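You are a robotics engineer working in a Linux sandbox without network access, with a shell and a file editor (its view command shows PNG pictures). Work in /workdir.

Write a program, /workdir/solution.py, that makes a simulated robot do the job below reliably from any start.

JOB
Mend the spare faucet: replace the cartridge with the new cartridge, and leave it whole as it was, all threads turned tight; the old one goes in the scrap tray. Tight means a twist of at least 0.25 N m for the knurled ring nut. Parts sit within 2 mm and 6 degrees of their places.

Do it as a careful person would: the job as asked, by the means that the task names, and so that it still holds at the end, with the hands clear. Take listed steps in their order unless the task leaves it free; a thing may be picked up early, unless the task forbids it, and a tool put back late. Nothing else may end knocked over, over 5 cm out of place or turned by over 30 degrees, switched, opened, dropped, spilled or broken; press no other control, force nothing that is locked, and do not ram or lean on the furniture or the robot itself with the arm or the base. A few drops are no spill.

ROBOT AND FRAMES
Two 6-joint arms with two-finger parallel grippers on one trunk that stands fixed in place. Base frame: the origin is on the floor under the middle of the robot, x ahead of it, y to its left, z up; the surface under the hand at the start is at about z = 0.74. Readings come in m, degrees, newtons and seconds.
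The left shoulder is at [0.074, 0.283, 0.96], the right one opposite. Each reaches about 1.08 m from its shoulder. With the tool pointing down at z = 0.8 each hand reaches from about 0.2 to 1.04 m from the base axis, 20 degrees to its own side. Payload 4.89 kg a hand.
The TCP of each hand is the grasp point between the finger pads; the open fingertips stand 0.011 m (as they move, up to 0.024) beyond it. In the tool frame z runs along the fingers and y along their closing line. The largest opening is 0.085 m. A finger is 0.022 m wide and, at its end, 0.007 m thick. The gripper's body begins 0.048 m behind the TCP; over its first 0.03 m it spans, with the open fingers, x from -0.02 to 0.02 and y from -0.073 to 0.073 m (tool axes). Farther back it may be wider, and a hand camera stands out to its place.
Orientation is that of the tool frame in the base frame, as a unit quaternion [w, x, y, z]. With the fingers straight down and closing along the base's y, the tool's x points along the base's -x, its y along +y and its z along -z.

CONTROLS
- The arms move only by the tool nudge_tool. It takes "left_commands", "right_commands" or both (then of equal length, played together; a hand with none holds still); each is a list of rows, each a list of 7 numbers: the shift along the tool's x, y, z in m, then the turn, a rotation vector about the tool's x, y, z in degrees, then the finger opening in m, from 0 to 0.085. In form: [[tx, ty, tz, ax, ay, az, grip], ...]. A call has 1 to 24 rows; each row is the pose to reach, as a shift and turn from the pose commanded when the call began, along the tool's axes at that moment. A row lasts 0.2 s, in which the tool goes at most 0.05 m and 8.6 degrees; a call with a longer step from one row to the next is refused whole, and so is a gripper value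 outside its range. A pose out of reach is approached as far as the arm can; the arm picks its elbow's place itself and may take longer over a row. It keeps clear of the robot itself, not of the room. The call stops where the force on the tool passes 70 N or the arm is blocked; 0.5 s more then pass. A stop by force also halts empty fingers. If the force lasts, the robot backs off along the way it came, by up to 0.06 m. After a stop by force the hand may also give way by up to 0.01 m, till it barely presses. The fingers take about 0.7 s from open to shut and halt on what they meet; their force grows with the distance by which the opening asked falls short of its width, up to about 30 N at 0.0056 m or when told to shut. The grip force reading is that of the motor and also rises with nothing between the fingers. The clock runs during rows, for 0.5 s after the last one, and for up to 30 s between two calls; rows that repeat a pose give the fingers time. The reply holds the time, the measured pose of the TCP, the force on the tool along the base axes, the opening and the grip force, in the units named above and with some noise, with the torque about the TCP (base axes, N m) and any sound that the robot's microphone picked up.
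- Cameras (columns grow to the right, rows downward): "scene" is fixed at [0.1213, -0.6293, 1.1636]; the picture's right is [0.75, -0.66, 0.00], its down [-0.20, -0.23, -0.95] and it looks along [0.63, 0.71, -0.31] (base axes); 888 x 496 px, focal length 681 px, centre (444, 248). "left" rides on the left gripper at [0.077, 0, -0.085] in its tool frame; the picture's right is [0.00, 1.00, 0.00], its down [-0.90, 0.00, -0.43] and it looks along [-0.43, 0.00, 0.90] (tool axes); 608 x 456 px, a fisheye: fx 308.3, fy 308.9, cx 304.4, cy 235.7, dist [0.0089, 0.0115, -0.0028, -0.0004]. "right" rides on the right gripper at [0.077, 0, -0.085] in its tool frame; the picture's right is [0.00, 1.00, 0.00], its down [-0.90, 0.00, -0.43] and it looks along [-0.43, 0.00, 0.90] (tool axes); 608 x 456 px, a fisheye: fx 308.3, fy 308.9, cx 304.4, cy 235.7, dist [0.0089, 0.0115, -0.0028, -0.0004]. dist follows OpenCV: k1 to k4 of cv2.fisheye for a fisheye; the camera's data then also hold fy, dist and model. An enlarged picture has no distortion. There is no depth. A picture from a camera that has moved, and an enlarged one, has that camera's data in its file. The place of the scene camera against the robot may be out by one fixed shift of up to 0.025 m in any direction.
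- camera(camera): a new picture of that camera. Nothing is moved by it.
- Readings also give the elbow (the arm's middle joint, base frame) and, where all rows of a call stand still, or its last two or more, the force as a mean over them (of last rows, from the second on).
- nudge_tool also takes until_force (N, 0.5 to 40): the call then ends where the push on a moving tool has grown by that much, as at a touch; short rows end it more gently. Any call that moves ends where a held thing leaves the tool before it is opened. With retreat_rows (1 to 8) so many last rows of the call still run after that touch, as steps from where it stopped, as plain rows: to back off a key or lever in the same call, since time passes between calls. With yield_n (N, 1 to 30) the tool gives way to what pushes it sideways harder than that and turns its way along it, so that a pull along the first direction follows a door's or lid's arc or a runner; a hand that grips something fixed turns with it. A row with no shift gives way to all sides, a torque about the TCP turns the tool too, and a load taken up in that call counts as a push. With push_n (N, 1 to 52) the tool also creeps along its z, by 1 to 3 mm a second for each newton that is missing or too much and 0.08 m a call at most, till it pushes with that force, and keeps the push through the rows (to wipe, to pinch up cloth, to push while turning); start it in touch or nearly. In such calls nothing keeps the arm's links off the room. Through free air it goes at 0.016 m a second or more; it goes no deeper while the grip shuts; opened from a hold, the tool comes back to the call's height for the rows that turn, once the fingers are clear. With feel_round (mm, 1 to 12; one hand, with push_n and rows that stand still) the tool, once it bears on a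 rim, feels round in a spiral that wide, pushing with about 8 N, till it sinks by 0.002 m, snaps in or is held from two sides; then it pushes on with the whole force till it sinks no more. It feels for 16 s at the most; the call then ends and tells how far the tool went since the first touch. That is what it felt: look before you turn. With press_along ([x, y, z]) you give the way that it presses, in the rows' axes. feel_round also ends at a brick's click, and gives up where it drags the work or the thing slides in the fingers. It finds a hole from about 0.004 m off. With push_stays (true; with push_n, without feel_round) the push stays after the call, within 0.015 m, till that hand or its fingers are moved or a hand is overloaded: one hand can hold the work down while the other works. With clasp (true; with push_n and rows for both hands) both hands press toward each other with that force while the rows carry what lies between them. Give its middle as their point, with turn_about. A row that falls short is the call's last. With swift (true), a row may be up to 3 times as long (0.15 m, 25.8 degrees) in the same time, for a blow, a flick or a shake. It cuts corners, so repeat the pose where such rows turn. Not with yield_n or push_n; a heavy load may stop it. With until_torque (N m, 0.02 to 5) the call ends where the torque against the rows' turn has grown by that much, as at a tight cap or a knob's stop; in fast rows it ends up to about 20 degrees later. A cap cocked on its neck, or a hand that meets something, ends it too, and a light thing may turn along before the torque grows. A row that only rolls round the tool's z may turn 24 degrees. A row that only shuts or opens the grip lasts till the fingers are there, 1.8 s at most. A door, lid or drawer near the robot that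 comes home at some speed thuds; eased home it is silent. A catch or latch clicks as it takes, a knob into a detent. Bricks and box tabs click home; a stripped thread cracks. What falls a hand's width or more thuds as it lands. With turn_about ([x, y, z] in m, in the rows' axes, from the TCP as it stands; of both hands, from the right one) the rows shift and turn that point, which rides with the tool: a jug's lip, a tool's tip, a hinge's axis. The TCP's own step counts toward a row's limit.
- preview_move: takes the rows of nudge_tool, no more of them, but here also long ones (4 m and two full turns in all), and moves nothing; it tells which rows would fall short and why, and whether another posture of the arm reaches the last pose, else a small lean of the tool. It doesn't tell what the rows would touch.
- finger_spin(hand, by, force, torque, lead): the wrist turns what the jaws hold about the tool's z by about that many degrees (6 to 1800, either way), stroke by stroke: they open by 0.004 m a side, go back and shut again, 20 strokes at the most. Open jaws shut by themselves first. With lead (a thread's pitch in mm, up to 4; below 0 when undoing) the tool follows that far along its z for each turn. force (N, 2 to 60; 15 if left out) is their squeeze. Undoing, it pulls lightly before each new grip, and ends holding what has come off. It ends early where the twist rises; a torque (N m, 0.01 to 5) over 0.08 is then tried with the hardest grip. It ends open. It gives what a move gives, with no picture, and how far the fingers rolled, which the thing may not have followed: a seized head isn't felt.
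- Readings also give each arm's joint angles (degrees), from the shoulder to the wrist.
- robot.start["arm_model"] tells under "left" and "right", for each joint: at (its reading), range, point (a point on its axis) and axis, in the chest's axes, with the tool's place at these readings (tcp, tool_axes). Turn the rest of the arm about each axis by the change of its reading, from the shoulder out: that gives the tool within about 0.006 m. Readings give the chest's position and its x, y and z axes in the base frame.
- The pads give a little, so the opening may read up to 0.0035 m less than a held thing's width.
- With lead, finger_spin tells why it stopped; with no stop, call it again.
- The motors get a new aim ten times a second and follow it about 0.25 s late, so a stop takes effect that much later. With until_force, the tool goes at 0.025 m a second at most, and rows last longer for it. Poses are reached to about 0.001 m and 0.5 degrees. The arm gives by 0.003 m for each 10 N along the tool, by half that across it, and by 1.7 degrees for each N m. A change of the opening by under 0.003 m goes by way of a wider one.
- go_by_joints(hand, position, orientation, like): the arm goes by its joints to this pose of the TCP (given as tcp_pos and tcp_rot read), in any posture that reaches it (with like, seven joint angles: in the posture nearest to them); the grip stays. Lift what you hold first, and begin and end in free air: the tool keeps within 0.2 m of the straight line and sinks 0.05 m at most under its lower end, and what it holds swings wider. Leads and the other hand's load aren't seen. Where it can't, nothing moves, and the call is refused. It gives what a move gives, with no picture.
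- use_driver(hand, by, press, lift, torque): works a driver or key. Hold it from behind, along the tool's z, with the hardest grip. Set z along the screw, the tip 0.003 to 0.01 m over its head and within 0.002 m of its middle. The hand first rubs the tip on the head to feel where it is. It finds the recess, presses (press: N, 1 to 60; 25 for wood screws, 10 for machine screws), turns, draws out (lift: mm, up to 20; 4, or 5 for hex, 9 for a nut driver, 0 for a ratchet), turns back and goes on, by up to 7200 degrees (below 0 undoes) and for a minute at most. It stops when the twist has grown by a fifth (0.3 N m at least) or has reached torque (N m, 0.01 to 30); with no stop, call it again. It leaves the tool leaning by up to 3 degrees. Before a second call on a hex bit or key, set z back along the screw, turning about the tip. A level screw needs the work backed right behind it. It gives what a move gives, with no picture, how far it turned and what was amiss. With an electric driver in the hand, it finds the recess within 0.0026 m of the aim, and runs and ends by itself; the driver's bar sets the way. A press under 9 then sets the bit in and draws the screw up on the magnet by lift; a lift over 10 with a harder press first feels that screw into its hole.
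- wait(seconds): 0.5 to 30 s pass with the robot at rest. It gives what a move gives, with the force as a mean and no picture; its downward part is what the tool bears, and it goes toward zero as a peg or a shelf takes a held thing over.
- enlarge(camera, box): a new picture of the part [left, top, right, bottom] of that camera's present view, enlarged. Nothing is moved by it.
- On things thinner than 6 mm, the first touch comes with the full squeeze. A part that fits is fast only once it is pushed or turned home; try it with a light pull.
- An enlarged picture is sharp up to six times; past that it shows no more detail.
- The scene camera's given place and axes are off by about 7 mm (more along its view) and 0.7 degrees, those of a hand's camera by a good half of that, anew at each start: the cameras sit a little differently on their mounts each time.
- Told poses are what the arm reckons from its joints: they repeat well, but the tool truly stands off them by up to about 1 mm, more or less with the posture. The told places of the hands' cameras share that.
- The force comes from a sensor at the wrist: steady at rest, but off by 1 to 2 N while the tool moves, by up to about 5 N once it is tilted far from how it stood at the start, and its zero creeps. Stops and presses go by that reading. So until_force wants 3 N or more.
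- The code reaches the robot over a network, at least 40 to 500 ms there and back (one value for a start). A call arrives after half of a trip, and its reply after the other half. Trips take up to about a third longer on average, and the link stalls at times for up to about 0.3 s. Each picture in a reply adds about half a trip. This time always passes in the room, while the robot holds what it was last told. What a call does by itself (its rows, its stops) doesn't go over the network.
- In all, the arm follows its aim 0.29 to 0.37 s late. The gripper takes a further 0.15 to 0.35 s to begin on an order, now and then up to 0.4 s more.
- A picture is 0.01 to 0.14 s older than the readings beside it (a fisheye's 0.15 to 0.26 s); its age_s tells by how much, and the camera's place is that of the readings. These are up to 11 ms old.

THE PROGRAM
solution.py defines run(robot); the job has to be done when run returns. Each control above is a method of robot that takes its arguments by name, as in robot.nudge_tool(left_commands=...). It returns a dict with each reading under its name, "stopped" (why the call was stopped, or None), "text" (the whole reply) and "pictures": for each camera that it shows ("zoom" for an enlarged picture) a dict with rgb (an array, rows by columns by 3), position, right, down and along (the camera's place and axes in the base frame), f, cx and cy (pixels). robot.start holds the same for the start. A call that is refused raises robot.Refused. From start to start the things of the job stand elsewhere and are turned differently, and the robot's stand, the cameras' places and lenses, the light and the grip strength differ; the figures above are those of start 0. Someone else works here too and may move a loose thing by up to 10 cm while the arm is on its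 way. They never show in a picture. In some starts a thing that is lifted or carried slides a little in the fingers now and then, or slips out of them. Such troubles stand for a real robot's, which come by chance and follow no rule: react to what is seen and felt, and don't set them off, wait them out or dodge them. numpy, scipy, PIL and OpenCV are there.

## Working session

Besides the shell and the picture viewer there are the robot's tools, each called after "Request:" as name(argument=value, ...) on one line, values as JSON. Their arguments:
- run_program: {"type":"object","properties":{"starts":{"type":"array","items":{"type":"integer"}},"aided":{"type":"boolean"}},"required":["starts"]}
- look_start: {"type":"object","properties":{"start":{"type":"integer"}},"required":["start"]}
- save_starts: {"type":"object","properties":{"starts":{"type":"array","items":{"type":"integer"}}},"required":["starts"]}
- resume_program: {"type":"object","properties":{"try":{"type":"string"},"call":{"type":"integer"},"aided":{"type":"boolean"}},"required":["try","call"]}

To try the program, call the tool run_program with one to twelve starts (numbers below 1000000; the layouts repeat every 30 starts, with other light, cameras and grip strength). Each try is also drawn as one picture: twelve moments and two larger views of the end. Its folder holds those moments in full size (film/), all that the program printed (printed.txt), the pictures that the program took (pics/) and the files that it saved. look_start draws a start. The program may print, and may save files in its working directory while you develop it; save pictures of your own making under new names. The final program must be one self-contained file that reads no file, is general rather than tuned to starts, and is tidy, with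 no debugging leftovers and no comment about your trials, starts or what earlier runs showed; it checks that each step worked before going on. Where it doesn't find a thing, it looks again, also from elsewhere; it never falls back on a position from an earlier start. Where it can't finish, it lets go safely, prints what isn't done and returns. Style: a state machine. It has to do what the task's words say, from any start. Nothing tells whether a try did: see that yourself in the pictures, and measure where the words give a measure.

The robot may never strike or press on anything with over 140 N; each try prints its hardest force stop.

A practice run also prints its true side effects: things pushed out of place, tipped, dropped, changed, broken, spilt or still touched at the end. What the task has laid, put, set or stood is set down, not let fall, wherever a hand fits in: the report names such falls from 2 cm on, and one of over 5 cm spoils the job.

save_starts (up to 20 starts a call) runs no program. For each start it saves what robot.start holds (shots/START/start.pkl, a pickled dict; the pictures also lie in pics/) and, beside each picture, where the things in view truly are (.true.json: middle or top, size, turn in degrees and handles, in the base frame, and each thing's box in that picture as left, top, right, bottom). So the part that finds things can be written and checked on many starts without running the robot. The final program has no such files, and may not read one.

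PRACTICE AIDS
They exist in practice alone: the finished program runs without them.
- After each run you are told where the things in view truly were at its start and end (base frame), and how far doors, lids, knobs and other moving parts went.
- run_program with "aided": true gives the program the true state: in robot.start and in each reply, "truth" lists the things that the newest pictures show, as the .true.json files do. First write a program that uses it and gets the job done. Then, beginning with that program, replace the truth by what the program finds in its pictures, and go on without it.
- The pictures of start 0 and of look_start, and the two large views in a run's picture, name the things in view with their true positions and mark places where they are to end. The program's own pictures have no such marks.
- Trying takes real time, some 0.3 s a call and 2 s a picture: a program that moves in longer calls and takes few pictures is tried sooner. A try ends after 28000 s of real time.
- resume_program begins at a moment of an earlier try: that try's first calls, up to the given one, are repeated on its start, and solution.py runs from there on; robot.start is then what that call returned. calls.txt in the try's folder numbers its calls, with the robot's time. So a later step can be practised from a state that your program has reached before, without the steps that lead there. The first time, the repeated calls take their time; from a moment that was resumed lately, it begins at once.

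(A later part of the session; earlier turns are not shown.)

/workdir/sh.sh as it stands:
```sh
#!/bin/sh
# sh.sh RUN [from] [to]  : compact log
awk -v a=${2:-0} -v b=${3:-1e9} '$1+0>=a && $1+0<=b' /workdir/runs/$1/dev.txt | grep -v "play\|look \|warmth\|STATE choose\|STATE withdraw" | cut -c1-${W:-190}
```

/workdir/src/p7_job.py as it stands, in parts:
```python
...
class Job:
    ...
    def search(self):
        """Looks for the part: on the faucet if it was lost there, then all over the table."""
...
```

```bash
cd /workdir && cat x_slip.py x_turn.py sub.py; W=200 ./sh.sh 033_start125 330 760 | grep -v "rehearse\|  part " | head -90
```

```text
def prepare(job, robot):
    import types
    seed = int(abs(robot.start['left_tcp_pos'][0] * 1e4 + robot.start['pictures']['scene']['rgb'][::50, ::50].sum())) + SALT
    rng = np.random.default_rng(seed)
    todo = {p for p in (LEVER, DOME, NUT, OLD, NEW) if rng.random() < CHANCE.get(p.name, 0)}
    print('drops', sorted(p.name for p in todo))

    def hook(name):
        plain = getattr(job, name)
        def state():
            hand, part = job.hand, job.part
            if part not in todo or hand.awkward:
                return plain()
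            todo.remove(part)
            if rng.random() < FORCED:
                y = rng.uniform(-0.05, 0.2) * hand.sign
                if part is LEVER and rng.random() < 0.4:
                    hand.travel(tool_pose([0.44, y, 0.9], 0, [-75 * hand.sign, 0, 0]))
                    hand.go(hand.pose.shifted(-UP * 0.075), touch=6, step=0.005)
                elif rng.random() < 0.5 or part in (OLD, NEW):
                    hand.travel(tool_pose([0.44, y, 0.9], -90 * hand.sign, [-72 * hand.sign, 0, 0]))
                    hand.go(hand.pose.shifted(-UP * 0.115), touch=6, step=0.005)
                else:
                    hand.travel(tool_pose([0.5, y, 1.0], 0))
                    hand.go(tool_pose([0.53, y, 1.02], 0, [0, 40, 0]))
                    hand.go(tool_pose([0.53, y, 1.02], 0, [0, 112, 0]))
            else:
                goal = np.array([max(0.43, job.faucet.p[0] - 0.21), 0.5 * job.faucet.p[1] + rng.uniform(-0.1, 0.1), TRAVEL])
                if part in (OLD, NEW):
                    goal = np.append(job.faucet.p[:2] + [0, -0.2 if part is OLD else 0.0], TRAVEL)
                hand.travel(tool_pose(hand.pose.p + (goal - hand.pose.p) * rng.uniform(0.0, 1.0), tool_yaw(hand.pose)))
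            hand.load = None
            hand.fingers(0.085)
            if length(tool_lean(hand.pose)) > 10:
                hand.go(hand.pose.shifted(UP * max(0, 1.02 - hand.pose.p[2])))
                hand.go(tool_pose(hand.pose.p, tool_yaw(hand.pose)))
            raise Dropped('injected drop of the ' + part.name)
        state.__name__ = name
        setattr(job, name, state)
    for name in ('park', 'scrap', 'fit'):
        hook(name)


def prepare(job, robot):
    seed = int(abs(robot.start['left_tcp_pos'][0] * 1e4 + robot.start['pictures']['scene']['rgb'][::50, ::50].sum())) + SALT
    rng = np.random.default_rng(seed)
    todo = {p: DROPS.get(p.name, 0) for p in (LEVER, DOME, NUT)}
    plain_choose, plain_park = job.choose, job.park

    def choose():
        job.room = None
        if job.faucet is None:
            return job.look_round
        for part in todo:
            if part not in job.fitted and job.setbacks[part] < PATIENCE:
                job.part = part
                if part not in job.places:
                    return job.search
                if job.places[part].tilt > 35 or todo[part] or length(job.places[part].p[:2] - job.faucet.p[:2]) < 0.16:
                    return job.grasp
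        if not any(n and job.setbacks[p] < PATIENCE for p, n in todo.items()):
            print({p.name: (round(q.tilt), job.setbacks[p]) for p, q in job.places.items()})
            return job.finish
        return plain_choose()

    def park():
        hand, part = job.hand, job.part
        if not todo.get(part) or hand.awkward:
            return plain_park()
        todo[part] -= 1
        job.setbacks[part] = 0
        y, mode = rng.uniform(-0.05, 0.2) * hand.sign, rng.random()
        if part is LEVER and mode < FLIP:
            hand.travel(tool_pose([0.46, y, 0.92], rng.uniform(-25, 25), [-75 * hand.sign, 0, 0]))
            hand.go(hand.pose.shifted(-UP * 0.095), touch=6, step=0.005)
        else:
            goal = job.faucet.carry([rng.uniform(-0.15, -0.04), rng.uniform(-0.035, 0.035), TRAVEL - TABLE])
            hand.travel(tool_pose(goal, tool_yaw(hand.pose), [*rng.uniform(-6, 6, 2), 0]))
        hand.load = None
        hand.fingers(0.085)
        if length(tool_lean(hand.pose)) > 20:
            hand.go(hand.pose.shifted(UP * max(0, 1.02 - hand.pose.p[2])))
            hand.go(tool_pose(hand.pose.p, tool_yaw(hand.pose)))
        raise Dropped('injected drop of the ' + part.name)
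    job.choose, job.park = choose, park
def sub(path, old, new, count=1):
    path = '/workdir/' + path
    s = open(path).read()
    assert s.count(old) >= 1, (path, old)
    open(path, 'w').write(s.replace(old, new, count))
 338.1   tray None [0.84, -0.277, 0.75]
 340.4   glance ring nut 0.48 (522.8 147.8 771.2 y-92.2 t88.7) T[[0.675, 0.111, 0.869] y28.0 t54 z0.842] 1.4s
 343.0   glance ring nut 0.49 (280.8 -113.2 775.7 y14.1 t90.1) T[[0.675, 0.111, 0.869] y28.0 t54 z0.842] 1.5s
 345.8   glance ring nut 0.57 (240.6 79.7 775.8 y128.3 t90.2) T[[0.675, 0.111, 0.869] y28.0 t54 z0.842] 1.6s
 348.6   glance ring nut 0.52 (508.2 155.4 776.9 y82.7 t84.6) T[[0.675, 0.111, 0.869] y28.0 t54 z0.842] 1.6s
 351.4   glance ring nut 0.49 (247.0 283.4 776.0 y84.0 t95.4) T[[0.675, 0.111, 0.869] y28.0 t54 z0.842] 1.5s
 360.2   IDENT ring nut 0.47 (243.7 65.4 772.0 y-27.5 t78.9) mid[252.5  65.5 773.7] T[[0.675, 0.111, 0.869] y28.0 t54 z0.842] 12.8s
 378.1   IDENT ring nut 0.44 (253.3 261.1 762.9 y38.6 t75.4) mid[262.  260.8 765.1] T[[0.675, 0.111, 0.869] y28.0 t54 z0.842] 12.1s
 397.6   tray (834.0 -275.5 740.0 y90.0 t0.0) [0.84, -0.277, 0.75]
 399.9   glance ring nut 0.65 (702.1 108.8 776.4 y177.4 t90.0) T[[0.675, 0.111, 0.869] y28.0 t54 z0.842] 1.6s
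 402.8   glance ring nut 0.55 (660.9 87.7 770.7 y0.0 t179.0) T[[0.675, 0.111, 0.869] y28.0 t54 z0.842] 1.5s
 405.6   glance ring nut 0.44 (620.6 65.6 769.4 y105.5 t86.2) T[[0.675, 0.111, 0.869] y28.0 t54 z0.842] 1.7s
 408.5   glance ring nut 0.49 (847.5 -324.9 776.4 y-89.4 t86.6) T[[0.675, 0.111, 0.869] y28.0 t54 z0.842] 1.6s
 411.4   glance ring nut 0.55 (706.6 58.5 763.9 y6.7 t89.1) T[[0.675, 0.111, 0.869] y28.0 t54 z0.842] 1.6s
 418.6   faucet 0.74 (658.7 103.3 735.9 y6.7 t0.0) T[[0.619, 0.099, 0.796] y7.0 t0 z0.74] 1.3s
 422.7   faucet 0.64 (659.8 105.3 735.4 y6.9 t0.0) T[[0.619, 0.099, 0.796] y7.0 t0 z0.74] 1.3s
 427.6   faucet 0.62 (660.6 102.4 735.4 y6.6 t0.0) T[[0.619, 0.099, 0.796] y7.0 t0 z0.74] 1.3s
 432.2   mount [ 0.2  2.6 -3.4] [-0.13 -0.13 -0.07] (660.3 103.7 740.0 y6.8 t0.0)
 438.1   IDENT ring nut 0.45 (683.4 126.2 764.9 y-83.2 t90.0) mid[692.3 127.3 764.9] T[[0.675, 0.111, 0.869] y28.0 t54 z0.842] 11.2s
 458.0   tray None [0.84, -0.277, 0.75]
 460.2   glance ring nut 0.59 (437.7 62.3 754.8 y-0.2 t8.0) T[[0.675, 0.111, 0.869] y28.0 t54 z0.842] 1.6s
 463.1   glance ring nut 0.27 (507.2 151.0 763.9 y-121.0 t91.8) T[[0.675, 0.111, 0.869] y28.0 t54 z0.842] 1.8s
 466.2   glance ring nut 0.75 (425.5 -45.9 763.1 y-90.2 t96.2) T[[0.675, 0.111, 0.869] y28.0 t54 z0.842] 1.6s
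 469.0   glance ring nut 0.73 (407.7 -45.8 762.3 y-90.2 t96.3) T[[0.675, 0.111, 0.869] y28.0 t54 z0.842] 1.6s
 476.9   IDENT ring nut 0.56 (439.6 65.0 757.3 y-112.8 t25.4) mid[438.7  61.3 765.4] T[[0.675, 0.111, 0.869] y28.0 t54 z0.842] 13.1s
 496.3   tray (829.5 -275.5 740.0 y90.0 t0.0) [0.84, -0.277, 0.75]
 498.7   glance ring nut 0.70 (658.7 93.1 776.1 y127.9 t90.2) T[[0.675, 0.111, 0.869] y28.0 t54 z0.842] 1.5s
 506.9   IDENT ring nut 0.55 (658.5 89.3 771.4 y-58.9 t125.2) mid[659.5  96.6 766.2] T[[0.675, 0.111, 0.869] y28.0 t54 z0.842] 12.8s
 527.4   tray None [0.84, -0.277, 0.75]
 529.7   glance ring nut 0.53 (758.4 341.8 776.2 y-76.0 t95.1) T[[0.675, 0.111, 0.869] y28.0 t54 z0.842] 1.4s
 532.3   glance ring nut 0.47 (893.4 255.8 765.2 y-118.0 t92.5) T[[0.675, 0.111, 0.869] y28.0 t54 z0.842] 1.4s
 534.9   glance ring nut 0.51 (840.5 697.9 769.8 y7.1 t84.9) T[[0.675, 0.111, 0.869] y28.0 t54 z0.842] 1.5s
 537.6   glance ring nut 0.32 (987.9 266.3 770.6 y-84.5 t89.3) T[[0.675, 0.111, 0.869] y28.0 t54 z0.842] 1.4s
 545.4   IDENT ring nut 0.50 (778.7 361.8 781.9 y66.6 t106.0) mid[780.2 353.3 779.4] T[[0.675, 0.111, 0.869] y28.0 t54 z0.842] 11.4s
 563.7   IDENT ring nut 0.38 (863.4 660.7 770.4 y4.5 t90.0) mid[862.7 669.7 770.4] T[[0.675, 0.111, 0.869] y28.0 t54 z0.842] 11.0s
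 582.3   tray (834.9 -276.9 740.0 y88.0 t0.0) [0.84, -0.277, 0.75]
 584.5   glance ring nut 0.48 (837.8 -139.2 776.2 y97.3 t89.5) T[[0.675, 0.111, 0.869] y28.0 t54 z0.842] 1.4s
 587.1   glance ring nut 0.66 (835.9 -348.9 764.1 y-90.6 t96.1) T[[0.675, 0.111, 0.869] y28.0 t54 z0.842] 1.4s
 589.7   glance ring nut 0.50 (846.3 -217.8 769.9 y89.2 t89.8) T[[0.675, 0.111, 0.869] y28.0 t54 z0.842] 1.2s
 592.1   glance ring nut 0.25 (805.1 -536.7 769.9 y-75.6 t90.5) T[[0.675, 0.111, 0.869] y28.0 t54 z0.842] 1.3s
 600.9   IDENT ring nut 0.62 (826.1 -339.9 767.4 y31.3 t104.8) mid[ 825.9 -348.6  765.1] T[[0.675, 0.111, 0.869] y28.0 t54 z0.842] 10.9s
 600.9 STATE grasp old cartridge
 616.1   faucet 0.75 (660.1 103.6 740.1 y6.8 t0.0) T[[0.619, 0.099, 0.796] y7.0 t0 z0.74] 1.0s
 616.1 TROUBLE Setback('the cartridge is no longer in the faucet') T[[0.677, 0.113, 0.872] y9.0 t55 z0.83]
 616.1 STATE search old cartridge
 620.7   faucet 0.88 (660.3 103.6 740.1 y6.7 t0.0) T[[0.619, 0.099, 0.796] y7.0 t0 z0.74] 0.5s
 620.7   on faucet old cartridge None T[[0.677, 0.113, 0.872] y9.0 t55 z0.83]
 632.4   tray (840.0 -269.5 740.0 y90.0 t0.0) [0.84, -0.277, 0.75]
 634.5   glance old cartridge 0.35 (692.3 128.0 763.7 y32.1 t85.9) T[[0.677, 0.113, 0.872] y9.0 t55 z0.83] 1.6s
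 637.4   glance old cartridge 0.28 (494.8 150.0 739.9 y-0.3 t1.7) T[[0.677, 0.113, 0.872] y9.0 t55 z0.83] 1.5s
 640.1   glance old cartridge 0.27 (839.1 -80.2 769.1 y-24.0 t88.9) T[[0.677, 0.113, 0.872] y9.0 t55 z0.83] 1.6s
 642.9   glance old cartridge 0.31 (745.5 -199.8 769.3 y111.2 t92.1) T[[0.677, 0.113, 0.872] y9.0 t55 z0.83] 1.5s
 645.7   glance old cartridge 0.37 (478.8 -34.3 754.4 y0.4 t0.5) T[[0.677, 0.113, 0.872] y9.0 t55 z0.83] 1.5s
 650.1   tray (844.5 -269.5 740.0 y90.0 t0.0) [0.84, -0.277, 0.75]
 652.2   glance old cartridge 0.70 (771.7 382.0 741.9 y1.1 t0.0) T[[0.677, 0.113, 0.872] y9.0 t55 z0.83] 1.6s
 656.8   tray (841.5 -262.0 740.0 y90.0 t0.0) [0.84, -0.277, 0.75]
 658.9   glance old cartridge 0.39 (680.1 68.5 769.2 y114.6 t91.0) T[[0.677, 0.113, 0.872] y9.0 t55 z0.83] 1.4s
 661.6   glance old cartridge 0.32 (600.6 169.9 769.5 y-175.5 t87.3) T[[0.677, 0.113, 0.872] y9.0 t55 z0.83] 1.6s
 664.5   glance old cartridge 0.22 (500.7 172.7 751.7 y0.0 t0.1) T[[0.677, 0.113, 0.872] y9.0 t55 z0.83] 1.5s
 667.2   glance old cartridge 0.21 (561.4 235.8 751.9 y0.2 t0.7) T[[0.677, 0.113, 0.872] y9.0 t55 z0.83] 1.5s
 669.9   glance old cartridge 0.32 (599.4 168.1 763.7 y-175.0 t83.5) T[[0.677, 0.113, 0.872] y9.0 t55 z0.83] 1.3s
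 677.5   IDENT old cartridge 0.23 (686.4 38.7 806.3 y163.4 t159.2) mid[698.5  36.8 774. ] T[[0.677, 0.113, 0.872] y9.0 t55 z0.83] 11.3s
 692.8   tray (835.5 -262.0 740.0 y90.0 t0.0) [0.84, -0.277, 0.75]
 694.7   glance old cartridge 0.24 (544.0 203.7 757.2 y165.2 t91.2) T[[0.677, 0.113, 0.872] y9.0 t55 z0.83] 1.1s
 697.0   glance old cartridge 0.30 (268.3 -138.6 769.3 y-87.7 t90.5) T[[0.677, 0.113, 0.872] y9.0 t55 z0.83] 1.0s
 699.4   glance old cartridge 0.21 (517.2 161.4 740.1 y0.6 t2.1) T[[0.677, 0.113, 0.872] y9.0 t55 z0.83] 1.3s
 701.9   glance old cartridge 0.31 (267.5 38.0 770.0 y-31.2 t90.5) T[[0.677, 0.113, 0.872] y9.0 t55 z0.83] 1.1s
 704.2   glance old cartridge 0.34 (481.4 161.7 746.1 y-0.4 t2.6) T[[0.677, 0.113, 0.872] y9.0 t55 z0.83] 1.2s
 711.7   tray (838.5 -277.0 740.0 y90.0 t0.0) [0.84, -0.277, 0.75]
 713.8   glance old cartridge 0.41 (674.8 89.0 740.0 y0.2 t0.6) T[[0.677, 0.113, 0.872] y9.0 t55 z0.83] 1.3s
 716.2   glance old cartridge 0.29 (861.3 -299.4 757.7 y122.3 t94.0) T[[0.677, 0.113, 0.872] y9.0 t55 z0.83] 1.3s
 718.8   glance old cartridge 0.33 (743.9 58.7 757.4 y33.2 t90.8) T[[0.677, 0.113, 0.872] y9.0 t55 z0.83] 1.5s
 721.5   glance old cartridge 0.32 (1024.3 -184.0 768.9 y59.4 t87.2) T[[0.677, 0.113, 0.872] y9.0 t55 z0.83] 1.6s
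 730.4   tray None [0.84, -0.277, 0.75]
 732.5   glance old cartridge 0.42 (421.7 58.3 751.7 y-0.5 t2.3) T[[0.677, 0.113, 0.872] y9.0 t55 z0.83] 1.3s
 735.0   glance old cartridge 0.23 (520.1 94.9 769.7 y-118.8 t91.3) T[[0.677, 0.113, 0.872] y9.0 t55 z0.83] 1.3s
 737.5   glance old cartridge 0.37 (458.5 -35.7 753.6 y-0.4 t1.7) T[[0.677, 0.113, 0.872] y9.0 t55 z0.83] 1.4s
 740.1   glance old cartridge 0.30 (401.2 -46.1 762.6 y-82.3 t92.3) T[[0.677, 0.113, 0.872] y9.0 t55 z0.83] 1.4s
 748.0   tray (831.0 -275.5 740.0 y90.0 t0.0) [0.84, -0.277, 0.75]
 750.0   glance old cartridge 0.34 (637.7 84.3 740.1 y-0.2 t0.6) T[[0.677, 0.113, 0.872] y9.0 t55 z0.83] 1.5s
 752.8   glance old cartridge 0.32 (433.0 41.9 752.3 y0.0 t1.1) T[[0.677, 0.113, 0.872] y9.0 t55 z0.83] 1.5s
 755.6   glance old cartridge 0.32 (463.6 -50.3 752.1 y-0.2 t3.2) T[[0.677, 0.113, 0.872] y9.0 t55 z0.83] 1.4s
 758.2   glance old cartridge 0.26 (401.6 -70.6 769.8 y87.1 t89.0) T[[0.677, 0.113, 0.872] y9.0 t55 z0.83] 1.5s
```

```bash
cd /workdir && cat runs/033_start125/printed.txt | head -40; W=200 ./sh.sh 033_start125 | grep "TROUBLE\|INJECT" ; echo; cat runs/033_start131/printed.txt | head -40;  W=200 ./sh.sh 033_start131 | grep "TROUBLE\|INJECT"
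```

```text
inject ring nut lift [0.65  0.103 0.888]
lift: the ring nut slipped out of the fingers
grasp: the cartridge is no longer in the faucet
search: the old cartridge is nowhere to be seen
search: the old cartridge is nowhere to be seen
search: the old cartridge is nowhere to be seen
fit: the new cartridge slipped out of the fingers
inject new cartridge lift [ 0.541 -0.078  0.84 ]
lift: the new cartridge slipped out of the fingers
turn_up: the ring nut is not where it was
turn_up: the ring nut is not where it was
inject ring nut park [0.457 0.243 0.827]
park: the ring nut slipped out of the fingers
inject ring nut fit [0.557 0.162 0.939]
fit: the ring nut slipped out of the fingers
Not done: the old cartridge is not in the scrap tray.
t 2123.4 cpu 772
 179.2 INJECT ring nut lift l p[649.5 102.6 888.3] yaw 145.2 lean 0 w 47.5 F[-0.8  0.2 -1.2] Tz -0.01
 184.6 TROUBLE Dropped('the ring nut slipped out of the fingers') T[[0.653, 0.1, 0.895] y31.0 t7 z0.882]
 616.1 TROUBLE Setback('the cartridge is no longer in the faucet') T[[0.677, 0.113, 0.872] y9.0 t55 z0.83]
 828.3 TROUBLE Setback('the old cartridge is nowhere to be seen') T[[0.677, 0.113, 0.872] y9.0 t55 z0.83]
1056.4 TROUBLE Setback('the old cartridge is nowhere to be seen') T[[0.677, 0.113, 0.872] y9.0 t55 z0.83]
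1290.8 TROUBLE Setback('the old cartridge is nowhere to be seen') T[[0.677, 0.113, 0.872] y9.0 t55 z0.83]
1353.3 TROUBLE Dropped('the new cartridge slipped out of the fingers') T[[0.586, 0.234, 0.758] y163.0 t90 z0.732]
1507.0 INJECT new cartridge lift l p[540.7 -77.9 840.1] yaw -19.2 lean 0 w 9.2 F[-0.7  0.4 -0.9] Tz 0.02
1509.6 TROUBLE Dropped('the new cartridge slipped out of the fingers') T[[0.546, -0.076, 0.775] y-16.0 t0 z0.74]
1607.3 TROUBLE Setback('the ring nut is not where it was') T[[0.714, 0.131, 0.757] y32.0 t157 z0.737]
1673.5 TROUBLE Setback('the ring nut is not where it was') T[[0.714, 0.131, 0.757] y32.0 t157 z0.737]
1794.5 INJECT ring nut park l p[456.8 243.1 826.9] yaw -100.5 lean 61 w 47.5 F[ 1.5 -1.2  2.8] Tz 0.22
1797.5 TROUBLE Dropped('the ring nut slipped out of the fingers') T[[0.451, 0.218, 0.749] y123.0 t0 z0.74]
1855.9 INJECT ring nut fit l p[557.2 162.  939.4] yaw 23.7 lean 0 w 48.0 F[-0.8  0.3 -0.4] Tz 0.02
1858.9 TROUBLE Dropped('the ring nut slipped out of the fingers') T[[0.527, 0.152, 0.749] y133.0 t0 z0.74]

inject lever lift [0.763 0.032 0.911]
park: the lever slipped out of the fingers
inject dome park [0.562 0.018 0.88 ]
park: the dome slipped out of the fingers
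inject ring nut lift [0.764 0.031 0.891]
park: the ring nut did not come to stand
park: the ring nut did not come to stand
park: the ring nut slipped out of the fingers
grasp: the cartridge is no longer in the faucet
search: the old cartridge is nowhere to be seen
search: the old cartridge is nowhere to be seen
search: the old cartridge is nowhere to be seen
fit: the ring nut slipped out of the fingers
Not done: the old cartridge is not in the scrap tray.
t 1920.8 cpu 659
  59.5 INJECT lever lift l p[763.3  32.3 911.1] yaw 11.3 lean 0 w 43.6 F[-0.2  0.1 -1.8] Tz -0.01
  83.5 TROUBLE Dropped('the lever slipped out of the fingers') T[[0.483, -0.078, 0.751] y0.0 t0 z0.74]
 180.5 INJECT dome park l p[561.7  18.1 880.3] yaw -14.8 lean 0 w 51.8 F[ 0.5 -0.1 -0.2] Tz 0.02
 183.8 TROUBLE Dropped('the dome slipped out of the fingers') T[[0.557, 0.019, 0.757] y-15.0 t0 z0.74]
 268.6 INJECT ring nut lift l p[763.6  31.3 890.8] yaw 142.9 lean 0 w 47.2 F[-0.3 -0.2 -1.4] Tz -0.01
 303.6 TROUBLE Setback('the ring nut did not come to stand') T[[0.558, 0.157, 0.773] y218.0 t10 z0.759]
 318.8 TROUBLE Setback('the ring nut did not come to stand') T[[0.481, 0.087, 0.774] y156.0 t34 z0.749]
 341.6 TROUBLE Dropped('the ring nut slipped out of the fingers') T[[0.56, 0.15, 0.784] y168.0 t32 z0.762]
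 389.7 TROUBLE Setback('the cartridge is no longer in the faucet') T[[0.561, 0.162, 0.775] y175.0 t0 z0.74]
 745.1 TROUBLE Setback('the old cartridge is nowhere to be seen') T[[0.561, 0.162, 0.775] y175.0 t0 z0.74]
1052.8 TROUBLE Setback('the old cartridge is nowhere to be seen') T[[0.561, 0.162, 0.775] y175.0 t0 z0.74]
1373.4 TROUBLE Setback('the old cartridge is nowhere to be seen') T[[0.561, 0.162, 0.775] y175.0 t0 z0.74]
1476.6 TROUBLE Dropped('the ring nut slipped out of the fingers') T[[0.588, 0.122, 0.749] y163.0 t180 z0.74]
```

```bash
cd /workdir && for s in 123 129 132; do echo == $s; W=200 ./sh.sh 033_start$s | grep "TROUBLE\|INJECT"; done
```

```text
== 123
  74.4 INJECT lever lift l p[674.9  24.  906.6] yaw -47.9 lean 0 w 43.5 F[-0.2  0.3 -1.1] Tz 0.01
  84.4 INJECT lever park l p[584.3  17.8 940.1] yaw -24.2 lean 0 w 43.5 F[ 0.3  0.4 -0.6] Tz 0.02
  88.4 TROUBLE Dropped('the lever slipped out of the fingers') T[[0.561, 0.028, 0.763] y-23.0 t0 z0.752]
 161.7 INJECT dome lift l p[674.7  24.6 868.2] yaw -48.2 lean 0 w 52.4 F[ 2.   2.8 -1.8] Tz 0.00
 958.8 TROUBLE Setback('the lever does not go on') T[[0.652, 0.045, 0.906] y-48.0 t0 z0.895]
== 129
  78.2 INJECT lever park l p[632.3 100.2 820.6] yaw -0.0 lean 0 w 43.6 F[ 0.1 -0.2 -1.2] Tz 0.00
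  81.4 TROUBLE Dropped('the lever slipped out of the fingers') T[[0.619, 0.079, 0.751] y20.0 t0 z0.74]
 306.6 INJECT old cartridge scrap r p[816.2 -18.1 940.4] yaw 36.3 lean 0 w 8.8 F[-0.5  1.3  0.1] Tz 0.01
 323.0 TROUBLE Setback('the old cartridge did not come to stand') T[[0.936, -0.333, 0.78] y0.0 t2 z0.744]
 342.8 TROUBLE Setback('the old cartridge did not come to stand') T[[0.582, 0.14, 0.776] y30.0 t2 z0.74]
 374.1 TROUBLE Setback('the old cartridge is not where it was') T[[0.602, -0.135, 0.775] y105.0 t0 z0.74]
 734.1 INJECT dome fit l p[810.    7.8 867.6] yaw 38.6 lean 0 w 53.2 F[0.9 5.3 6.6] Tz -0.03
 739.1 TROUBLE Setback('there is nothing under the dome') T[[0.808, 0.006, 0.857] y8.0 t0 z0.84]
== 132
  57.6 INJECT lever lift l p[665.3  66.4 928.1] yaw 18.8 lean 0 w 43.5 F[ 1.  -0.3 -1.3] Tz -0.01
  60.6 TROUBLE Dropped('the lever slipped out of the fingers') T[[0.426, -0.035, 0.751] y204.0 t180 z0.74]
 239.1 INJECT ring nut park l p[460.4 179.5 798.3] yaw -29.9 lean 0 w 47.3 F[-0.6  0.5 -0.8] Tz 0.01
 242.0 TROUBLE Dropped('the ring nut slipped out of the fingers') T[[0.448, 0.186, 0.749] y215.0 t0 z0.74]
 314.6 INJECT old cartridge scrap r p[ 744.4 -345.9  841.6] yaw 0.2 lean 0 w 8.8 F[0.2 0.1 0.2] Tz 0.00
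 317.3 TROUBLE Dropped('the old cartridge slipped out of the fingers') T[[0.753, -0.347, 0.779] y-3.0 t0 z0.744]
 544.9 TROUBLE Setback('the new cartridge does not go on') T[[0.665, 0.064, 0.887] y19.0 t0 z0.852]
 633.9 TROUBLE Setback('the fingers met something on the way to the ring nut') T[[0.502, 0.156, 0.749] y215.0 t0 z0.74]
 821.5 TROUBLE Dropped('the dome slipped out of the fingers') T[[0.46, 0.081, 0.756] y-29.0 t0 z0.74]
1029.7 TROUBLE Dropped('the lever slipped out of the fingers') T[[0.486, 0.102, 0.751] y79.0 t180 z0.74]
1110.5 TROUBLE Dropped('the lever slipped out of the fingers') T[[0.395, 0.032, 0.751] y253.0 t0 z0.74]
```

```bash
cd /workdir && awk '$1>=880 && $1<=1090' runs/033_start123/dev.txt | grep -v "rehearse\|look " | cut -c1-200 | head -120
```

```text
 881.6     play 18 {'until_force': 4} STOP l p[673.4  24.  918.4] yaw -48.1 lean 0 w 43.5 F[ 0.   1.2 -0.3] Tz -0.02
 883.5     play 4   l p[673.6  24.1 918.3] yaw -48.1 lean 0 w 43.5 F[-3.2  3.2  5.7] Tz -0.02
 885.2     play 3   l p[674.3  23.7 922.1] yaw -48.1 lean 0 w 43.5 F[ 1.1  0.  -1. ] Tz -0.04
 886.7     play 2   l p[674.2  24.  940.3] yaw -47.6 lean 0 w 43.5 F[ 1.2 -0.1 -1.5] Tz -0.03
 888.1   faucet 0.93 (674.0 23.7 740.0 y-48.0 t0.0) T[[0.645, 0.056, 0.796] y-47.0 t0 z0.74] 1.4s
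 888.1   load (0.0 0.0 24.7 y-180.0 t180.0) world (674.2 23.9 915.5 y-47.6 t0.3) match 0.58 T[[0.653, 0.047, 0.925] y-48.0 t0 z0.914] 0.9s
 892.7     play 2   l p[673.7  23.4 925.8] yaw -48.2 lean 0 w 43.5 F[ 1.2  0.2 -0.5] Tz -0.01
 894.0     play 1   l p[673.8  23.4 925.5] yaw -48.2 lean 1 w 43.5 F[ 0.8  0.3 -0.6] Tz -0.01
 896.5     play 18 {'until_force': 4} STOP l p[673.5  23.8 919.1] yaw -48.2 lean 1 w 43.5 F[0.1 0.7 0.8] Tz 0.00
 898.4     play 4   l p[673.3  23.8 918.4] yaw -47.8 lean 0 w 43.5 F[-2.2  3.   5.9] Tz -0.03
 900.1     play 3   l p[674.2  23.6 922.2] yaw -47.8 lean 0 w 43.5 F[ 1.2  0.3 -1.2] Tz -0.02
 901.6     play 2   l p[674.1  23.6 940.2] yaw -47.8 lean 0 w 43.5 F[ 1.  -0.4 -1.1] Tz -0.02
 903.0   faucet 0.93 (673.9 23.5 740.0 y-48.0 t0.0) T[[0.645, 0.056, 0.796] y-47.0 t0 z0.74] 1.3s
 903.0   load (0.0 0.0 24.7 y-180.0 t180.0) world (674.1 23.6 915.4 y-47.8 t0.2) match 0.63 T[[0.653, 0.047, 0.925] y-48.0 t0 z0.914] 0.7s
 907.3     play 2   l p[674.8  22.3 925.7] yaw -48.3 lean 0 w 43.5 F[ 0.7  0.2 -0.3] Tz -0.01
 908.6     play 1   l p[674.7  22.1 925.3] yaw -47.8 lean 0 w 43.5 F[ 1.1  0.1 -0.7] Tz -0.02
 911.0     play 18 {'until_force': 4} STOP l p[674.6  22.4 920.4] yaw -47.8 lean 0 w 43.5 F[0.9 0.2 0.6] Tz -0.02
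 912.9     play 4   l p[674.6  22.2 920.3] yaw -47.8 lean 0 w 43.5 F[-0.2  0.8  8.2] Tz -0.01
 914.6     play 3   l p[674.9  22.8 921.4] yaw -47.8 lean 0 w 43.5 F[ 0.9 -0.1 -0.8] Tz -0.02
 916.1     play 2   l p[674.   23.7 940.1] yaw -48.3 lean 0 w 43.5 F[ 0.5 -0.1 -1.1] Tz -0.01
 917.5   faucet 0.93 (673.9 23.5 740.0 y-48.0 t0.0) T[[0.645, 0.056, 0.796] y-47.0 t0 z0.74] 1.1s
 917.5   load (0.0 0.0 24.7 y-180.0 t180.0) world (674.1 23.7 915.2 y-48.3 t0.1) match 0.53 T[[0.653, 0.047, 0.925] y-49.0 t0 z0.914] 0.9s
 921.8     play 2   l p[672.3  24.5 925.7] yaw -47.8 lean 0 w 43.5 F[ 0.7  0.2 -0.9] Tz 0.01
 923.1     play 1   l p[672.2  24.5 925.8] yaw -47.8 lean 0 w 43.5 F[ 0.7  0.1 -0.6] Tz 0.00
 925.7     play 18 {'until_force': 4} STOP l p[673.1  24.6 917.9] yaw -48.3 lean 0 w 43.5 F[0.9 0.8 0.8] Tz 0.00
 927.8     play 4   l p[673.2  25.  917.4] yaw -48.3 lean 0 w 43.5 F[-0.2  2.4  5.5] Tz -0.02
 929.6     play 4   l p[672.6  23.9 922.4] yaw -48.3 lean 0 w 43.5 F[ 0.7  0.5 -0.9] Tz -0.02
 931.1     play 2   l p[674.3  24.3 939.8] yaw -47.8 lean 0 w 43.5 F[ 0.7 -0.2 -1.3] Tz -0.01
 932.5   faucet 0.93 (673.8 23.6 740.0 y-48.0 t0.0) T[[0.645, 0.056, 0.796] y-47.0 t0 z0.74] 1.1s
 932.5   load (0.0 0.0 24.7 y-180.0 t180.0) world (674.3 24.3 915.0 y-47.8 t0.1) match 0.62 T[[0.653, 0.048, 0.925] y-48.0 t0 z0.913] 0.7s
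 936.7     play 2   l p[675.   24.1 926.2] yaw -48.3 lean 0 w 43.5 F[ 0.5  0.2 -0.9] Tz -0.01
 937.9     play 1   l p[675.   24.1 925.6] yaw -47.8 lean 0 w 43.5 F[ 0.9 -0.3 -0.6] Tz -0.01
 940.4     play 18 {'until_force': 4} STOP l p[674.8  25.2 918.4] yaw -47.8 lean 0 w 43.5 F[-0.4  0.8  0.5] Tz -0.03
 942.3     play 4   l p[674.9  25.4 918.2] yaw -47.9 lean 0 w 43.5 F[-3.7  3.5  5.5] Tz -0.04
 944.2     play 4   l p[674.8  24.9 922.6] yaw -47.8 lean 0 w 43.5 F[ 0.7  0.1 -1.3] Tz -0.01
 945.7     play 2   l p[673.6  23.4 939.7] yaw -47.8 lean 0 w 43.5 F[ 0.2 -0.2 -1.3] Tz -0.02
 947.2   faucet 0.93 (673.9 23.4 740.0 y-47.9 t0.0) T[[0.645, 0.056, 0.796] y-47.0 t0 z0.74] 1.2s
 947.2   load (0.0 0.0 24.7 y-180.0 t180.0) world (673.6 23.2 914.8 y-47.8 t0.1) match 0.61 T[[0.653, 0.047, 0.924] y-48.0 t0 z0.913] 0.7s
 951.5     play 2   l p[672.8  22.8 925.8] yaw -48.3 lean 0 w 43.5 F[ 1.5 -0.1 -0.7] Tz 0.00
 952.8     play 1   l p[672.9  22.9 925.4] yaw -47.8 lean 0 w 43.5 F[ 1.1  0.3 -0.3] Tz 0.00
 955.2     play 6 {'until_force': 4} STOP l p[672.8  23.  919.3] yaw -47.8 lean 0 w 43.5 F[0.5 0.5 0.5] Tz 0.00
 957.1     play 4   l p[672.8  23.  919.2] yaw -47.8 lean 0 w 43.5 F[0.2 3.2 8.1] Tz -0.01
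 958.8     play 3   l p[673.5  21.6 921.5] yaw -47.8 lean 0 w 43.5 F[ 0.5  0.  -0.8] Tz -0.01
 958.8 TROUBLE Setback('the lever does not go on') T[[0.652, 0.045, 0.906] y-48.0 t0 z0.895]
 958.8 STATE park lever
 961.7     play 9   l p[493.2  12.8 939.6] yaw -0.0 lean 0 w 43.5 F[ 1.1  0.1 -0.7] Tz -0.02
 965.2   load (0.0 0.0 24.7 y-180.0 t180.0) world (493.4 12.9 915.5 y0.0 t0.3) match 0.52 T[[0.461, 0.013, 0.925] y0.0 t0 z0.914] 0.7s
 965.2   spot (472.4 -80.0 740.1 y0.0 t0.0) [0. 0. 0.] j7 39 3.8s
 980.9     play 8   l p[472.7 -81.4 805.2] yaw 0.0 lean 0 w 43.5 F[ 0.8  0.  -0.6] Tz 0.00
 980.9   carry [array([0.49, 0.01, 0.94]), array([ 0.47, -0.08,  0.82]), array([ 0.47, -0.08,  0.8 ])] 0.1s
 983.2     play 6 {'until_force': 5}  l p[471.9 -79.8 776.7] yaw 0.0 lean 0 w 43.5 F[ 0.9 -0.2 -0.7] Tz 0.00
 986.1     play 16 {'until_force': 4} STOP l p[472.4 -79.5 766.2] yaw 0.0 lean 0 w 43.5 F[0.7 0.1 1. ] Tz -0.01
 988.0     play 1   l p[472.4 -79.5 766.2] yaw 0.0 lean 0 w 49.6 F[ 0.6 -0.2  0.3] Tz -0.01
 989.8     play 1   l p[472.4 -79.5 766.2] yaw 0.0 lean 0 w 61.6 F[ 0.6 -0.4  0.6] Tz -0.01
 989.8 STATE withdraw lever
 994.5     play 16   l p[472.3 -79.5 940.5] yaw 0.0 lean 0 w 61.6 F[0.7 0.1 0.3] Tz -0.02
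 994.5 STATE choose lever
 994.5 STATE grasp lever
 995.8     play 1   l p[472.2 -79.6 939.1] yaw 0.0 lean 0 w 61.6 F[ 0.5 -0.1  0. ] Tz 0.00
 997.2   part lever 0.87 (472.3 -80.9 742.0 y-0.9 t0.0) mid[439.9 -80.4 753. ] T[[0.441, -0.079, 0.751] y0.0 t0 z0.74] 1.4s
1005.2     play 4 {'until_force': 6}  l p[472.7 -80.7 820.9] yaw -1.0 lean 0 w 61.6 F[ 0.2 -0.1  0.5] Tz -0.02
1010.1     play 19 {'until_force': 5}  l p[473.  -81.9 765.5] yaw -1.0 lean 0 w 61.6 F[ 1.  -0.1  0.5] Tz 0.00
1011.5   part lever 0.87 (473.2 -80.6 740.1 y-0.9 t0.0) mid[440.8 -80.1 751.1] T[[0.441, -0.079, 0.751] y0.0 t0 z0.74] 1.4s
1014.9     play 1   l p[472.6 -80.4 765.5] yaw -1.0 lean 0 w 61.6 F[ 0.8 -0.4  0.1] Tz 0.00
1017.3     play 1   l p[472.6 -80.4 765.7] yaw -1.0 lean 0 w 43.5 F[ 0.7 -0.8  0.1] Tz 0.00
1017.3 STATE lift lever
1017.3   WAY [0. 0. 4.] 0.0s
1019.1     play 3 {'until_force': 4}  l p[472.3 -80.2 768.9] yaw -1.0 lean 0 w 43.5 F[ 0.8 -0.3 -1.1] Tz 0.00
1022.6     play 12 {'until_force': 5}  l p[472.2 -80.1 809.2] yaw -1.0 lean 0 w 43.5 F[ 0.4 -0.3 -1.3] Tz -0.01
1025.1     play 7   l p[471.9 -80.1 939.4] yaw -1.0 lean 0 w 43.5 F[ 0.6  0.1 -1.1] Tz -0.01
1025.1 STATE fit lever
1028.2     play 10   l p[673.   24.4 941.3] yaw -47.6 lean 0 w 43.5 F[ 0.4 -0.5 -1.2] Tz -0.01
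1029.6   faucet 0.92 (674.0 23.7 740.0 y-48.0 t0.0) T[[0.645, 0.056, 0.796] y-47.0 t0 z0.74] 1.6s
1029.6   load (0.0 0.0 23.7 y180.0 t180.0) world (674.1 24.5 917.3 y-47.6 t0.2) match 0.68 T[[0.652, 0.048, 0.926] y-48.0 t0 z0.915] 1.0s
1034.7     play 3   l p[673.9  23.8 925.1] yaw -48.2 lean 0 w 43.5 F[ 0.4 -0.3 -0.7] Tz -0.01
1036.0     play 1   l p[673.8  23.8 924.7] yaw -48.2 lean 0 w 43.5 F[ 0.3 -0.4 -0.7] Tz -0.01
1038.4     play 18 {'until_force': 4} STOP l p[673.3  24.  917.8] yaw -48.2 lean 0 w 43.5 F[-0.2  0.3  0.9] Tz 0.01
1040.3     play 4   l p[673.5  24.1 917.6] yaw -48.2 lean 0 w 43.5 F[-3.9  2.9  6.2] Tz -0.03
1042.0     play 3   l p[674.4  23.4 920.7] yaw -48.2 lean 0 w 43.5 F[ 0.2 -0.5 -0.7] Tz -0.01
1043.5     play 2   l p[673.7  23.9 940.3] yaw -47.6 lean 0 w 43.5 F[ 0.5 -0.5 -1.5] Tz -0.02
1045.0   faucet 0.93 (674.1 23.9 740.0 y-48.0 t0.0) T[[0.645, 0.056, 0.796] y-47.0 t0 z0.74] 1.4s
1045.0   load (0.0 0.0 23.7 y180.0 t180.0) world (673.6 24.0 916.5 y-47.6 t0.3) match 0.74 T[[0.652, 0.047, 0.926] y-48.0 t0 z0.914] 0.9s
1049.5     play 2   l p[674.3  23.7 925. ] yaw -48.2 lean 0 w 43.5 F[ 0.5 -0.5 -0.5] Tz -0.01
1050.8     play 1   l p[674.2  23.6 924.5] yaw -48.1 lean 1 w 43.5 F[ 0.1 -0.5 -0.7] Tz 0.00
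1053.2     play 18 {'until_force': 4} STOP l p[673.8  23.9 918.3] yaw -47.8 lean 0 w 43.5 F[-0.9  0.8  0.1] Tz 0.00
1055.1     play 4   l p[673.6  24.3 917.1] yaw -47.8 lean 0 w 43.5 F[-3.7  3.3  5.6] Tz -0.02
1057.0     play 4   l p[674.4  24.  922.1] yaw -47.8 lean 0 w 43.5 F[ 0.6 -0.1 -1. ] Tz -0.01
1058.5     play 2   l p[674.6  23.8 939.6] yaw -47.8 lean 0 w 43.5 F[ 0.2 -0.4 -1.1] Tz -0.02
1060.0   faucet 0.93 (673.8 23.6 740.0 y-48.0 t0.0) T[[0.645, 0.056, 0.796] y-47.0 t0 z0.74] 1.5s
1060.0   load (0.0 0.0 23.7 y180.0 t180.0) world (674.8 23.9 915.6 y-47.8 t0.5) match 0.45 T[[0.653, 0.047, 0.925] y-48.0 t1 z0.913] 1.5s
1065.3     play 2   l p[673.4  22.8 925.1] yaw -48.3 lean 0 w 43.5 F[ 0.5 -0.2 -0.9] Tz -0.01
1066.6     play 1   l p[675.3  21.8 924.6] yaw -47.8 lean 0 w 43.5 F[ 0.1  0.1 -1.1] Tz -0.01
1068.9     play 18 {'until_force': 4} STOP l p[675.7  21.8 919.6] yaw -47.8 lean 0 w 43.5 F[ 0.6 -0.2  0.9] Tz 0.01
1070.8     play 4   l p[675.8  21.7 919.5] yaw -47.8 lean 0 w 43.5 F[-0.8  0.5  8.3] Tz 0.01
1072.5     play 3   l p[675.8  21.7 920.1] yaw -47.8 lean 0 w 43.5 F[ 0.2 -0.6 -0.6] Tz 0.00
1074.0     play 2   l p[673.3  24.1 940.8] yaw -48.3 lean 0 w 43.5 F[ 0.5 -0.5 -0.7] Tz -0.01
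1075.4   faucet 0.93 (674.0 23.7 740.0 y-48.0 t0.0) T[[0.645, 0.056, 0.796] y-47.0 t0 z0.74] 1.4s
1075.4   load (0.0 0.0 23.7 y180.0 t180.0) world (673.5 23.8 916.7 y-48.3 t0.4) match 0.65 T[[0.652, 0.047, 0.926] y-48.0 t1 z0.914] 0.8s
1080.0     play 2   l p[672.9  24.1 924.9] yaw -47.8 lean 0 w 43.5 F[ 0.9 -0.2 -0.7] Tz 0.00
1081.3     play 1   l p[673.3  25.  924.7] yaw -48.3 lean 0 w 43.5 F[ 0.7 -0.1 -0.6] Tz 0.00
1081.3     ['heard: snap']
1085.9     play 18 {'until_force': 4} STOP l p[673.8  25.6 903.7] yaw -48.0 lean 0 w 43.5 F[ 1.3  0.2 -0.9] Tz -0.01
1087.8     play 4   l p[673.8  25.6 903.7] yaw -48.0 lean 0 w 43.5 F[0.4 3.7 7.8] Tz -0.02
1089.5     play 3   l p[673.8  25.6 903.7] yaw -48.0 lean 0 w 43.5 F[0.  3.6 7.9] Tz -0.03
```

```bash
cd /workdir && python3 - <<'E'
import glob,re,collections
st=collections.defaultdict(list)
for f in sorted(glob.glob('runs/02[6-9]_*/dev.txt')+glob.glob('runs/03*/dev.txt')):
    cur=None
    for l in open(f):
        m=re.search(r'STATE (\w+) (.*)',l)
        if m:
            if cur: st[cur[0]].append((cur[1],f.split('/')[1],cur[2]))
            cur=[m[2],0,l.split()[0]] if m[1]=='fit' else None
        elif cur and '  load ' in l: cur[1]+=1
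for k,v in st.items(): print(k,sorted(collections.Counter(x[0] for x in v).items()),[x for x in v if x[0]>1])
E
awk '$1>=440 && $1<=600' runs/033_start132/dev.txt | grep -v "rehearse\|look " | cut -c1-170 | grep -v "play [123] " | head -60
```

```text
new cartridge [(0, 1), (1, 30), (2, 3), (3, 1), (4, 1), (6, 1)] [(3, '030_start98', '375.8'), (2, '032_start120', '368.6'), (2, '032_start121', '481.8'), (4, '033_start123', '441.6'), (2, '033_start128', '431.5'), (6, '033_start132', '453.7')]
ring nut [(0, 5), (1, 30)] []
dome [(0, 2), (1, 31), (2, 1)] [(2, '033_start127', '915.8')]
lever [(1, 23), (2, 3), (4, 3), (6, 1)] [(4, '030_start100', '611.3'), (4, '030_start101', '631.5'), (2, '030_start98', '732.0'), (2, '032_start107', '635.8'), (2, '032_start109', '853.8'), (6, '033_start123', '869.0'), (4, '033_start123', '1025.1')]
 443.4     play 19 {'until_force': 5}  l p[570.  335.1 818. ] yaw 59.1 lean 0 w 45.2 F[-0.2  0.1 -0.1] Tz 0.00
 444.4   part new cartridge 0.83 (569.3 335.6 744.4 y58.3 t0.0) mid[569.3 335.6 778.9] T[[0.568, 0.336, 0.779] y58.0 t0 z0.744] 1.4s
 447.7 STATE lift new cartridge
 447.7   WAY [0. 0. 4.] 0.0s
 452.2     play 12 {'until_force': 5}  l p[569.6 334.8 862.3] yaw 59.1 lean 0 w 8.8 F[ 0.3 -0.2 -0.8] Tz -0.03
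 453.7     play 4   l p[569.6 335.  940.7] yaw 59.1 lean 0 w 8.8 F[-0.4  0.6 -1.3] Tz -0.02
 453.7 STATE fit new cartridge
 456.8     play 12   l p[663.5  66.5 940.3] yaw 19.1 lean 0 w 8.8 F[ 0.3  0.4 -0.5] Tz -0.02
 457.9   faucet 0.94 (664.5 66.0 740.0 y19.1 t0.0) T[[0.623, 0.052, 0.796] y19.0 t0 z0.74] 0.6s
 457.9   load (0.0 -0.0 74.5 y-180.0 t180.0) world (663.4 66.3 865.6 y19.1 t0.2) match 0.43 T[[0.663, 0.066, 0.897] y19.0 t0 z0.862] 1.0s
 467.1     play 24 {'until_force': 4} STOP l p[663.9  66.1 902.2] yaw 19.1 lean 0 w 8.8 F[0.2 0.7 0.8] Tz 0.00
 468.6     play 4   l p[664.   66.  902.1] yaw 19.1 lean 0 w 8.8 F[-0.9  1.9  8.4] Tz 0.00
 471.9     play 13   l p[664.1  66.3 929. ] yaw 19.1 lean 0 w 8.8 F[ 0.5  0.5 -0.7] Tz -0.01
 474.1   faucet 0.95 (664.5 65.9 740.0 y19.1 t0.0) T[[0.623, 0.052, 0.796] y19.0 t0 z0.74] 0.6s
 474.1   load (0.0 -0.0 74.5 y-180.0 t180.0) world (664.3 65.1 865.5 y19.1 t0.2) match 0.51 T[[0.664, 0.065, 0.897] y19.0 t0 z0.862] 1.0s
 483.2     play 24 {'until_force': 4} STOP l p[664.3  66.1 901.9] yaw 19.1 lean 0 w 8.8 F[0.  0.  1.2] Tz -0.01
 484.8     play 4   l p[664.3  66.1 901.8] yaw 19.1 lean 0 w 8.8 F[-1.3  0.5  8.5] Tz -0.01
 488.1     play 13   l p[664.4  65.5 929.6] yaw 19.1 lean 0 w 8.8 F[-0.4  0.4 -0.7] Tz -0.02
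 490.2   faucet 0.95 (664.7 66.1 740.0 y19.1 t0.0) T[[0.623, 0.052, 0.796] y19.0 t0 z0.74] 0.6s
 490.2   load (0.0 -0.0 74.5 y-180.0 t180.0) world (664.6 65.7 865.2 y19.1 t0.3) match 0.52 T[[0.664, 0.066, 0.897] y19.0 t0 z0.862] 0.9s
 495.6     play 24 {'until_force': 4} STOP l p[665.6  66.  928.4] yaw 19.1 lean 0 w 8.8 F[-1.2 -0.3  0. ] Tz 0.00
 497.1     play 4   l p[665.2  65.6 927.2] yaw 19.1 lean 1 w 8.8 F[-5.1  1.4  5.8] Tz 0.01
 500.6   faucet 0.95 (664.7 65.9 740.0 y19.1 t0.0) T[[0.623, 0.052, 0.796] y19.0 t0 z0.74] 0.6s
 500.6   load (0.0 -0.0 74.5 y-180.0 t180.0) world (664.7 66.2 865.7 y19.1 t0.3) match 0.55 T[[0.664, 0.066, 0.897] y19.0 t0 z0.862] 0.9s
 506.1     play 24 {'until_force': 4} STOP l p[663.8  65.6 927.5] yaw 19.1 lean 0 w 8.8 F[-0.4 -0.4 -1.2] Tz -0.02
 507.6     play 4   l p[663.6  65.5 923.4] yaw 19.1 lean 0 w 8.8 F[0.4 1.1 0.4] Tz -0.02
 511.7     play 19 {'until_force': 4} STOP l p[664.   65.4 902.1] yaw 19.1 lean 0 w 8.8 F[0.7 1.4 1.5] Tz 0.00
 513.2     play 4   l p[664.1  65.4 902. ] yaw 19.1 lean 0 w 8.8 F[-0.2  2.1  8.6] Tz -0.03
 516.6     play 13   l p[663.8  65.1 929.8] yaw 19.1 lean 0 w 8.8 F[ 0.2  1.2 -1.5] Tz -0.03
 518.7   faucet 0.94 (664.6 66.0 740.0 y19.1 t0.0) T[[0.623, 0.052, 0.796] y19.0 t0 z0.74] 0.5s
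 518.7   load (0.0 -0.0 74.5 y-180.0 t180.0) world (664.2 65.8 865.4 y19.1 t0.3) match 0.51 T[[0.664, 0.066, 0.897] y19.0 t0 z0.862] 0.9s
 524.1     play 24 {'until_force': 4} STOP l p[664.3  67.1 927.3] yaw 19.1 lean 0 w 8.8 F[-0.8 -0.6 -0.2] Tz -0.02
 525.7     play 4   l p[664.3  67.4 923.9] yaw 19.1 lean 0 w 8.8 F[-0.6 -2.9  0.2] Tz -0.01
 529.7     play 19 {'until_force': 4} STOP l p[664.2  66.8 902. ] yaw 19.1 lean 0 w 8.8 F[-0.2 -1.4  0.7] Tz 0.01
 531.2     play 4   l p[664.3  67.  901.9] yaw 19.1 lean 0 w 8.8 F[-2.1 -3.8  8.2] Tz 0.01
 534.6     play 13   l p[664.2  67.9 930. ] yaw 19.1 lean 0 w 8.8 F[-0.5  0.6 -0.9] Tz -0.02
 536.7   faucet 0.94 (664.5 66.1 740.0 y19.1 t0.0) T[[0.623, 0.052, 0.796] y19.0 t0 z0.74] 0.5s
 536.7   load (0.0 -0.0 74.5 y-180.0 t180.0) world (665.1 66.0 864.9 y19.1 t0.1) match 0.45 T[[0.665, 0.066, 0.896] y19.0 t0 z0.861] 0.9s
 542.0     play 24 {'until_force': 4} STOP l p[664.8  65.3 927.4] yaw 19.1 lean 1 w 8.8 F[-0.3  1.2 -0.5] Tz 0.00
 543.6     play 4   l p[664.9  65.4 927.3] yaw 19.1 lean 1 w 8.8 F[-2.3  4.1  6. ] Tz -0.02
 544.9 TROUBLE Setback('the new cartridge does not go on') T[[0.665, 0.064, 0.887] y19.0 t0 z0.852]
 544.9 STATE park new cartridge
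 547.4     play 9   l p[484.6 103.5 939.6] yaw 0.1 lean 0 w 8.8 F[ 0.2  0.7 -0.3] Tz -0.01
 549.6   load (-0.1 -0.1 77.2 y179.8 t179.8) world (484.9 103.9 862.0 y0.4 t0.4) match 0.87 T[[0.484, 0.104, 0.896] y0.0 t0 z0.861] 1.0s
 549.6   spot (540.0 200.0 740.0 y-20.0 t0.0) [-0. -0.  0.] j7 -10 8.6s
 562.0     play 6   l p[539.5 199.6 857.2] yaw -20.3 lean 0 w 8.8 F[-0.4  0.6 -0.4] Tz 0.00
 562.0   carry [array([0.48, 0.1 , 0.94]), array([0.54, 0.2 , 0.86])] 0.1s
 563.9     play 6 {'until_force': 5}  l p[540.7 200.2 829.3] yaw -20.3 lean 0 w 8.8 F[-0.1  0.3  0.1] Tz 0.00
 566.6     play 17 {'until_force': 4} STOP l p[539.7 200.3 817.9] yaw -20.3 lean 0 w 8.8 F[0.1 0.4 0.4] Tz -0.01
 569.9 STATE withdraw new cartridge
 573.1     play 12   l p[539.1 200.6 940.6] yaw -20.3 lean 0 w 44.9 F[ 0.2  0.3 -1. ] Tz -0.03
 573.1 STATE choose new cartridge
 573.1 STATE grasp new cartridge
 575.1   part new cartridge 0.90 (540.1 200.8 739.9 y-20.9 t0.0) mid[540.1 200.8 774.4] T[[0.54, 0.201, 0.775] y-20.0 t0 z0.74] 1.1s
 584.4     play 19 {'until_force': 5}  l p[540.2 200.9 814.8] yaw -21.2 lean 0 w 44.9 F[ 0.   0.1 -0.6] Tz -0.01
 585.5   part new cartridge 0.85 (540.8 200.5 740.1 y-20.0 t0.0) mid[540.8 200.5 774.6] T[[0.54, 0.201, 0.775] y-20.0 t0 z0.74] 1.1s
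 588.9 STATE lift new cartridge
 588.9   WAY [0. 0. 4.] 0.0s
 593.3     play 12 {'until_force': 5}  l p[539.8 200.8 858.6] yaw -21.2 lean 0 w 9.2 F[-0.1 -0.2 -0.9] Tz -0.04
 595.1     play 5   l p[540.1 200.3 940.7] yaw -21.2 lean 0 w 9.2 F[-0.1  0.5 -0.9] Tz -0.03
```

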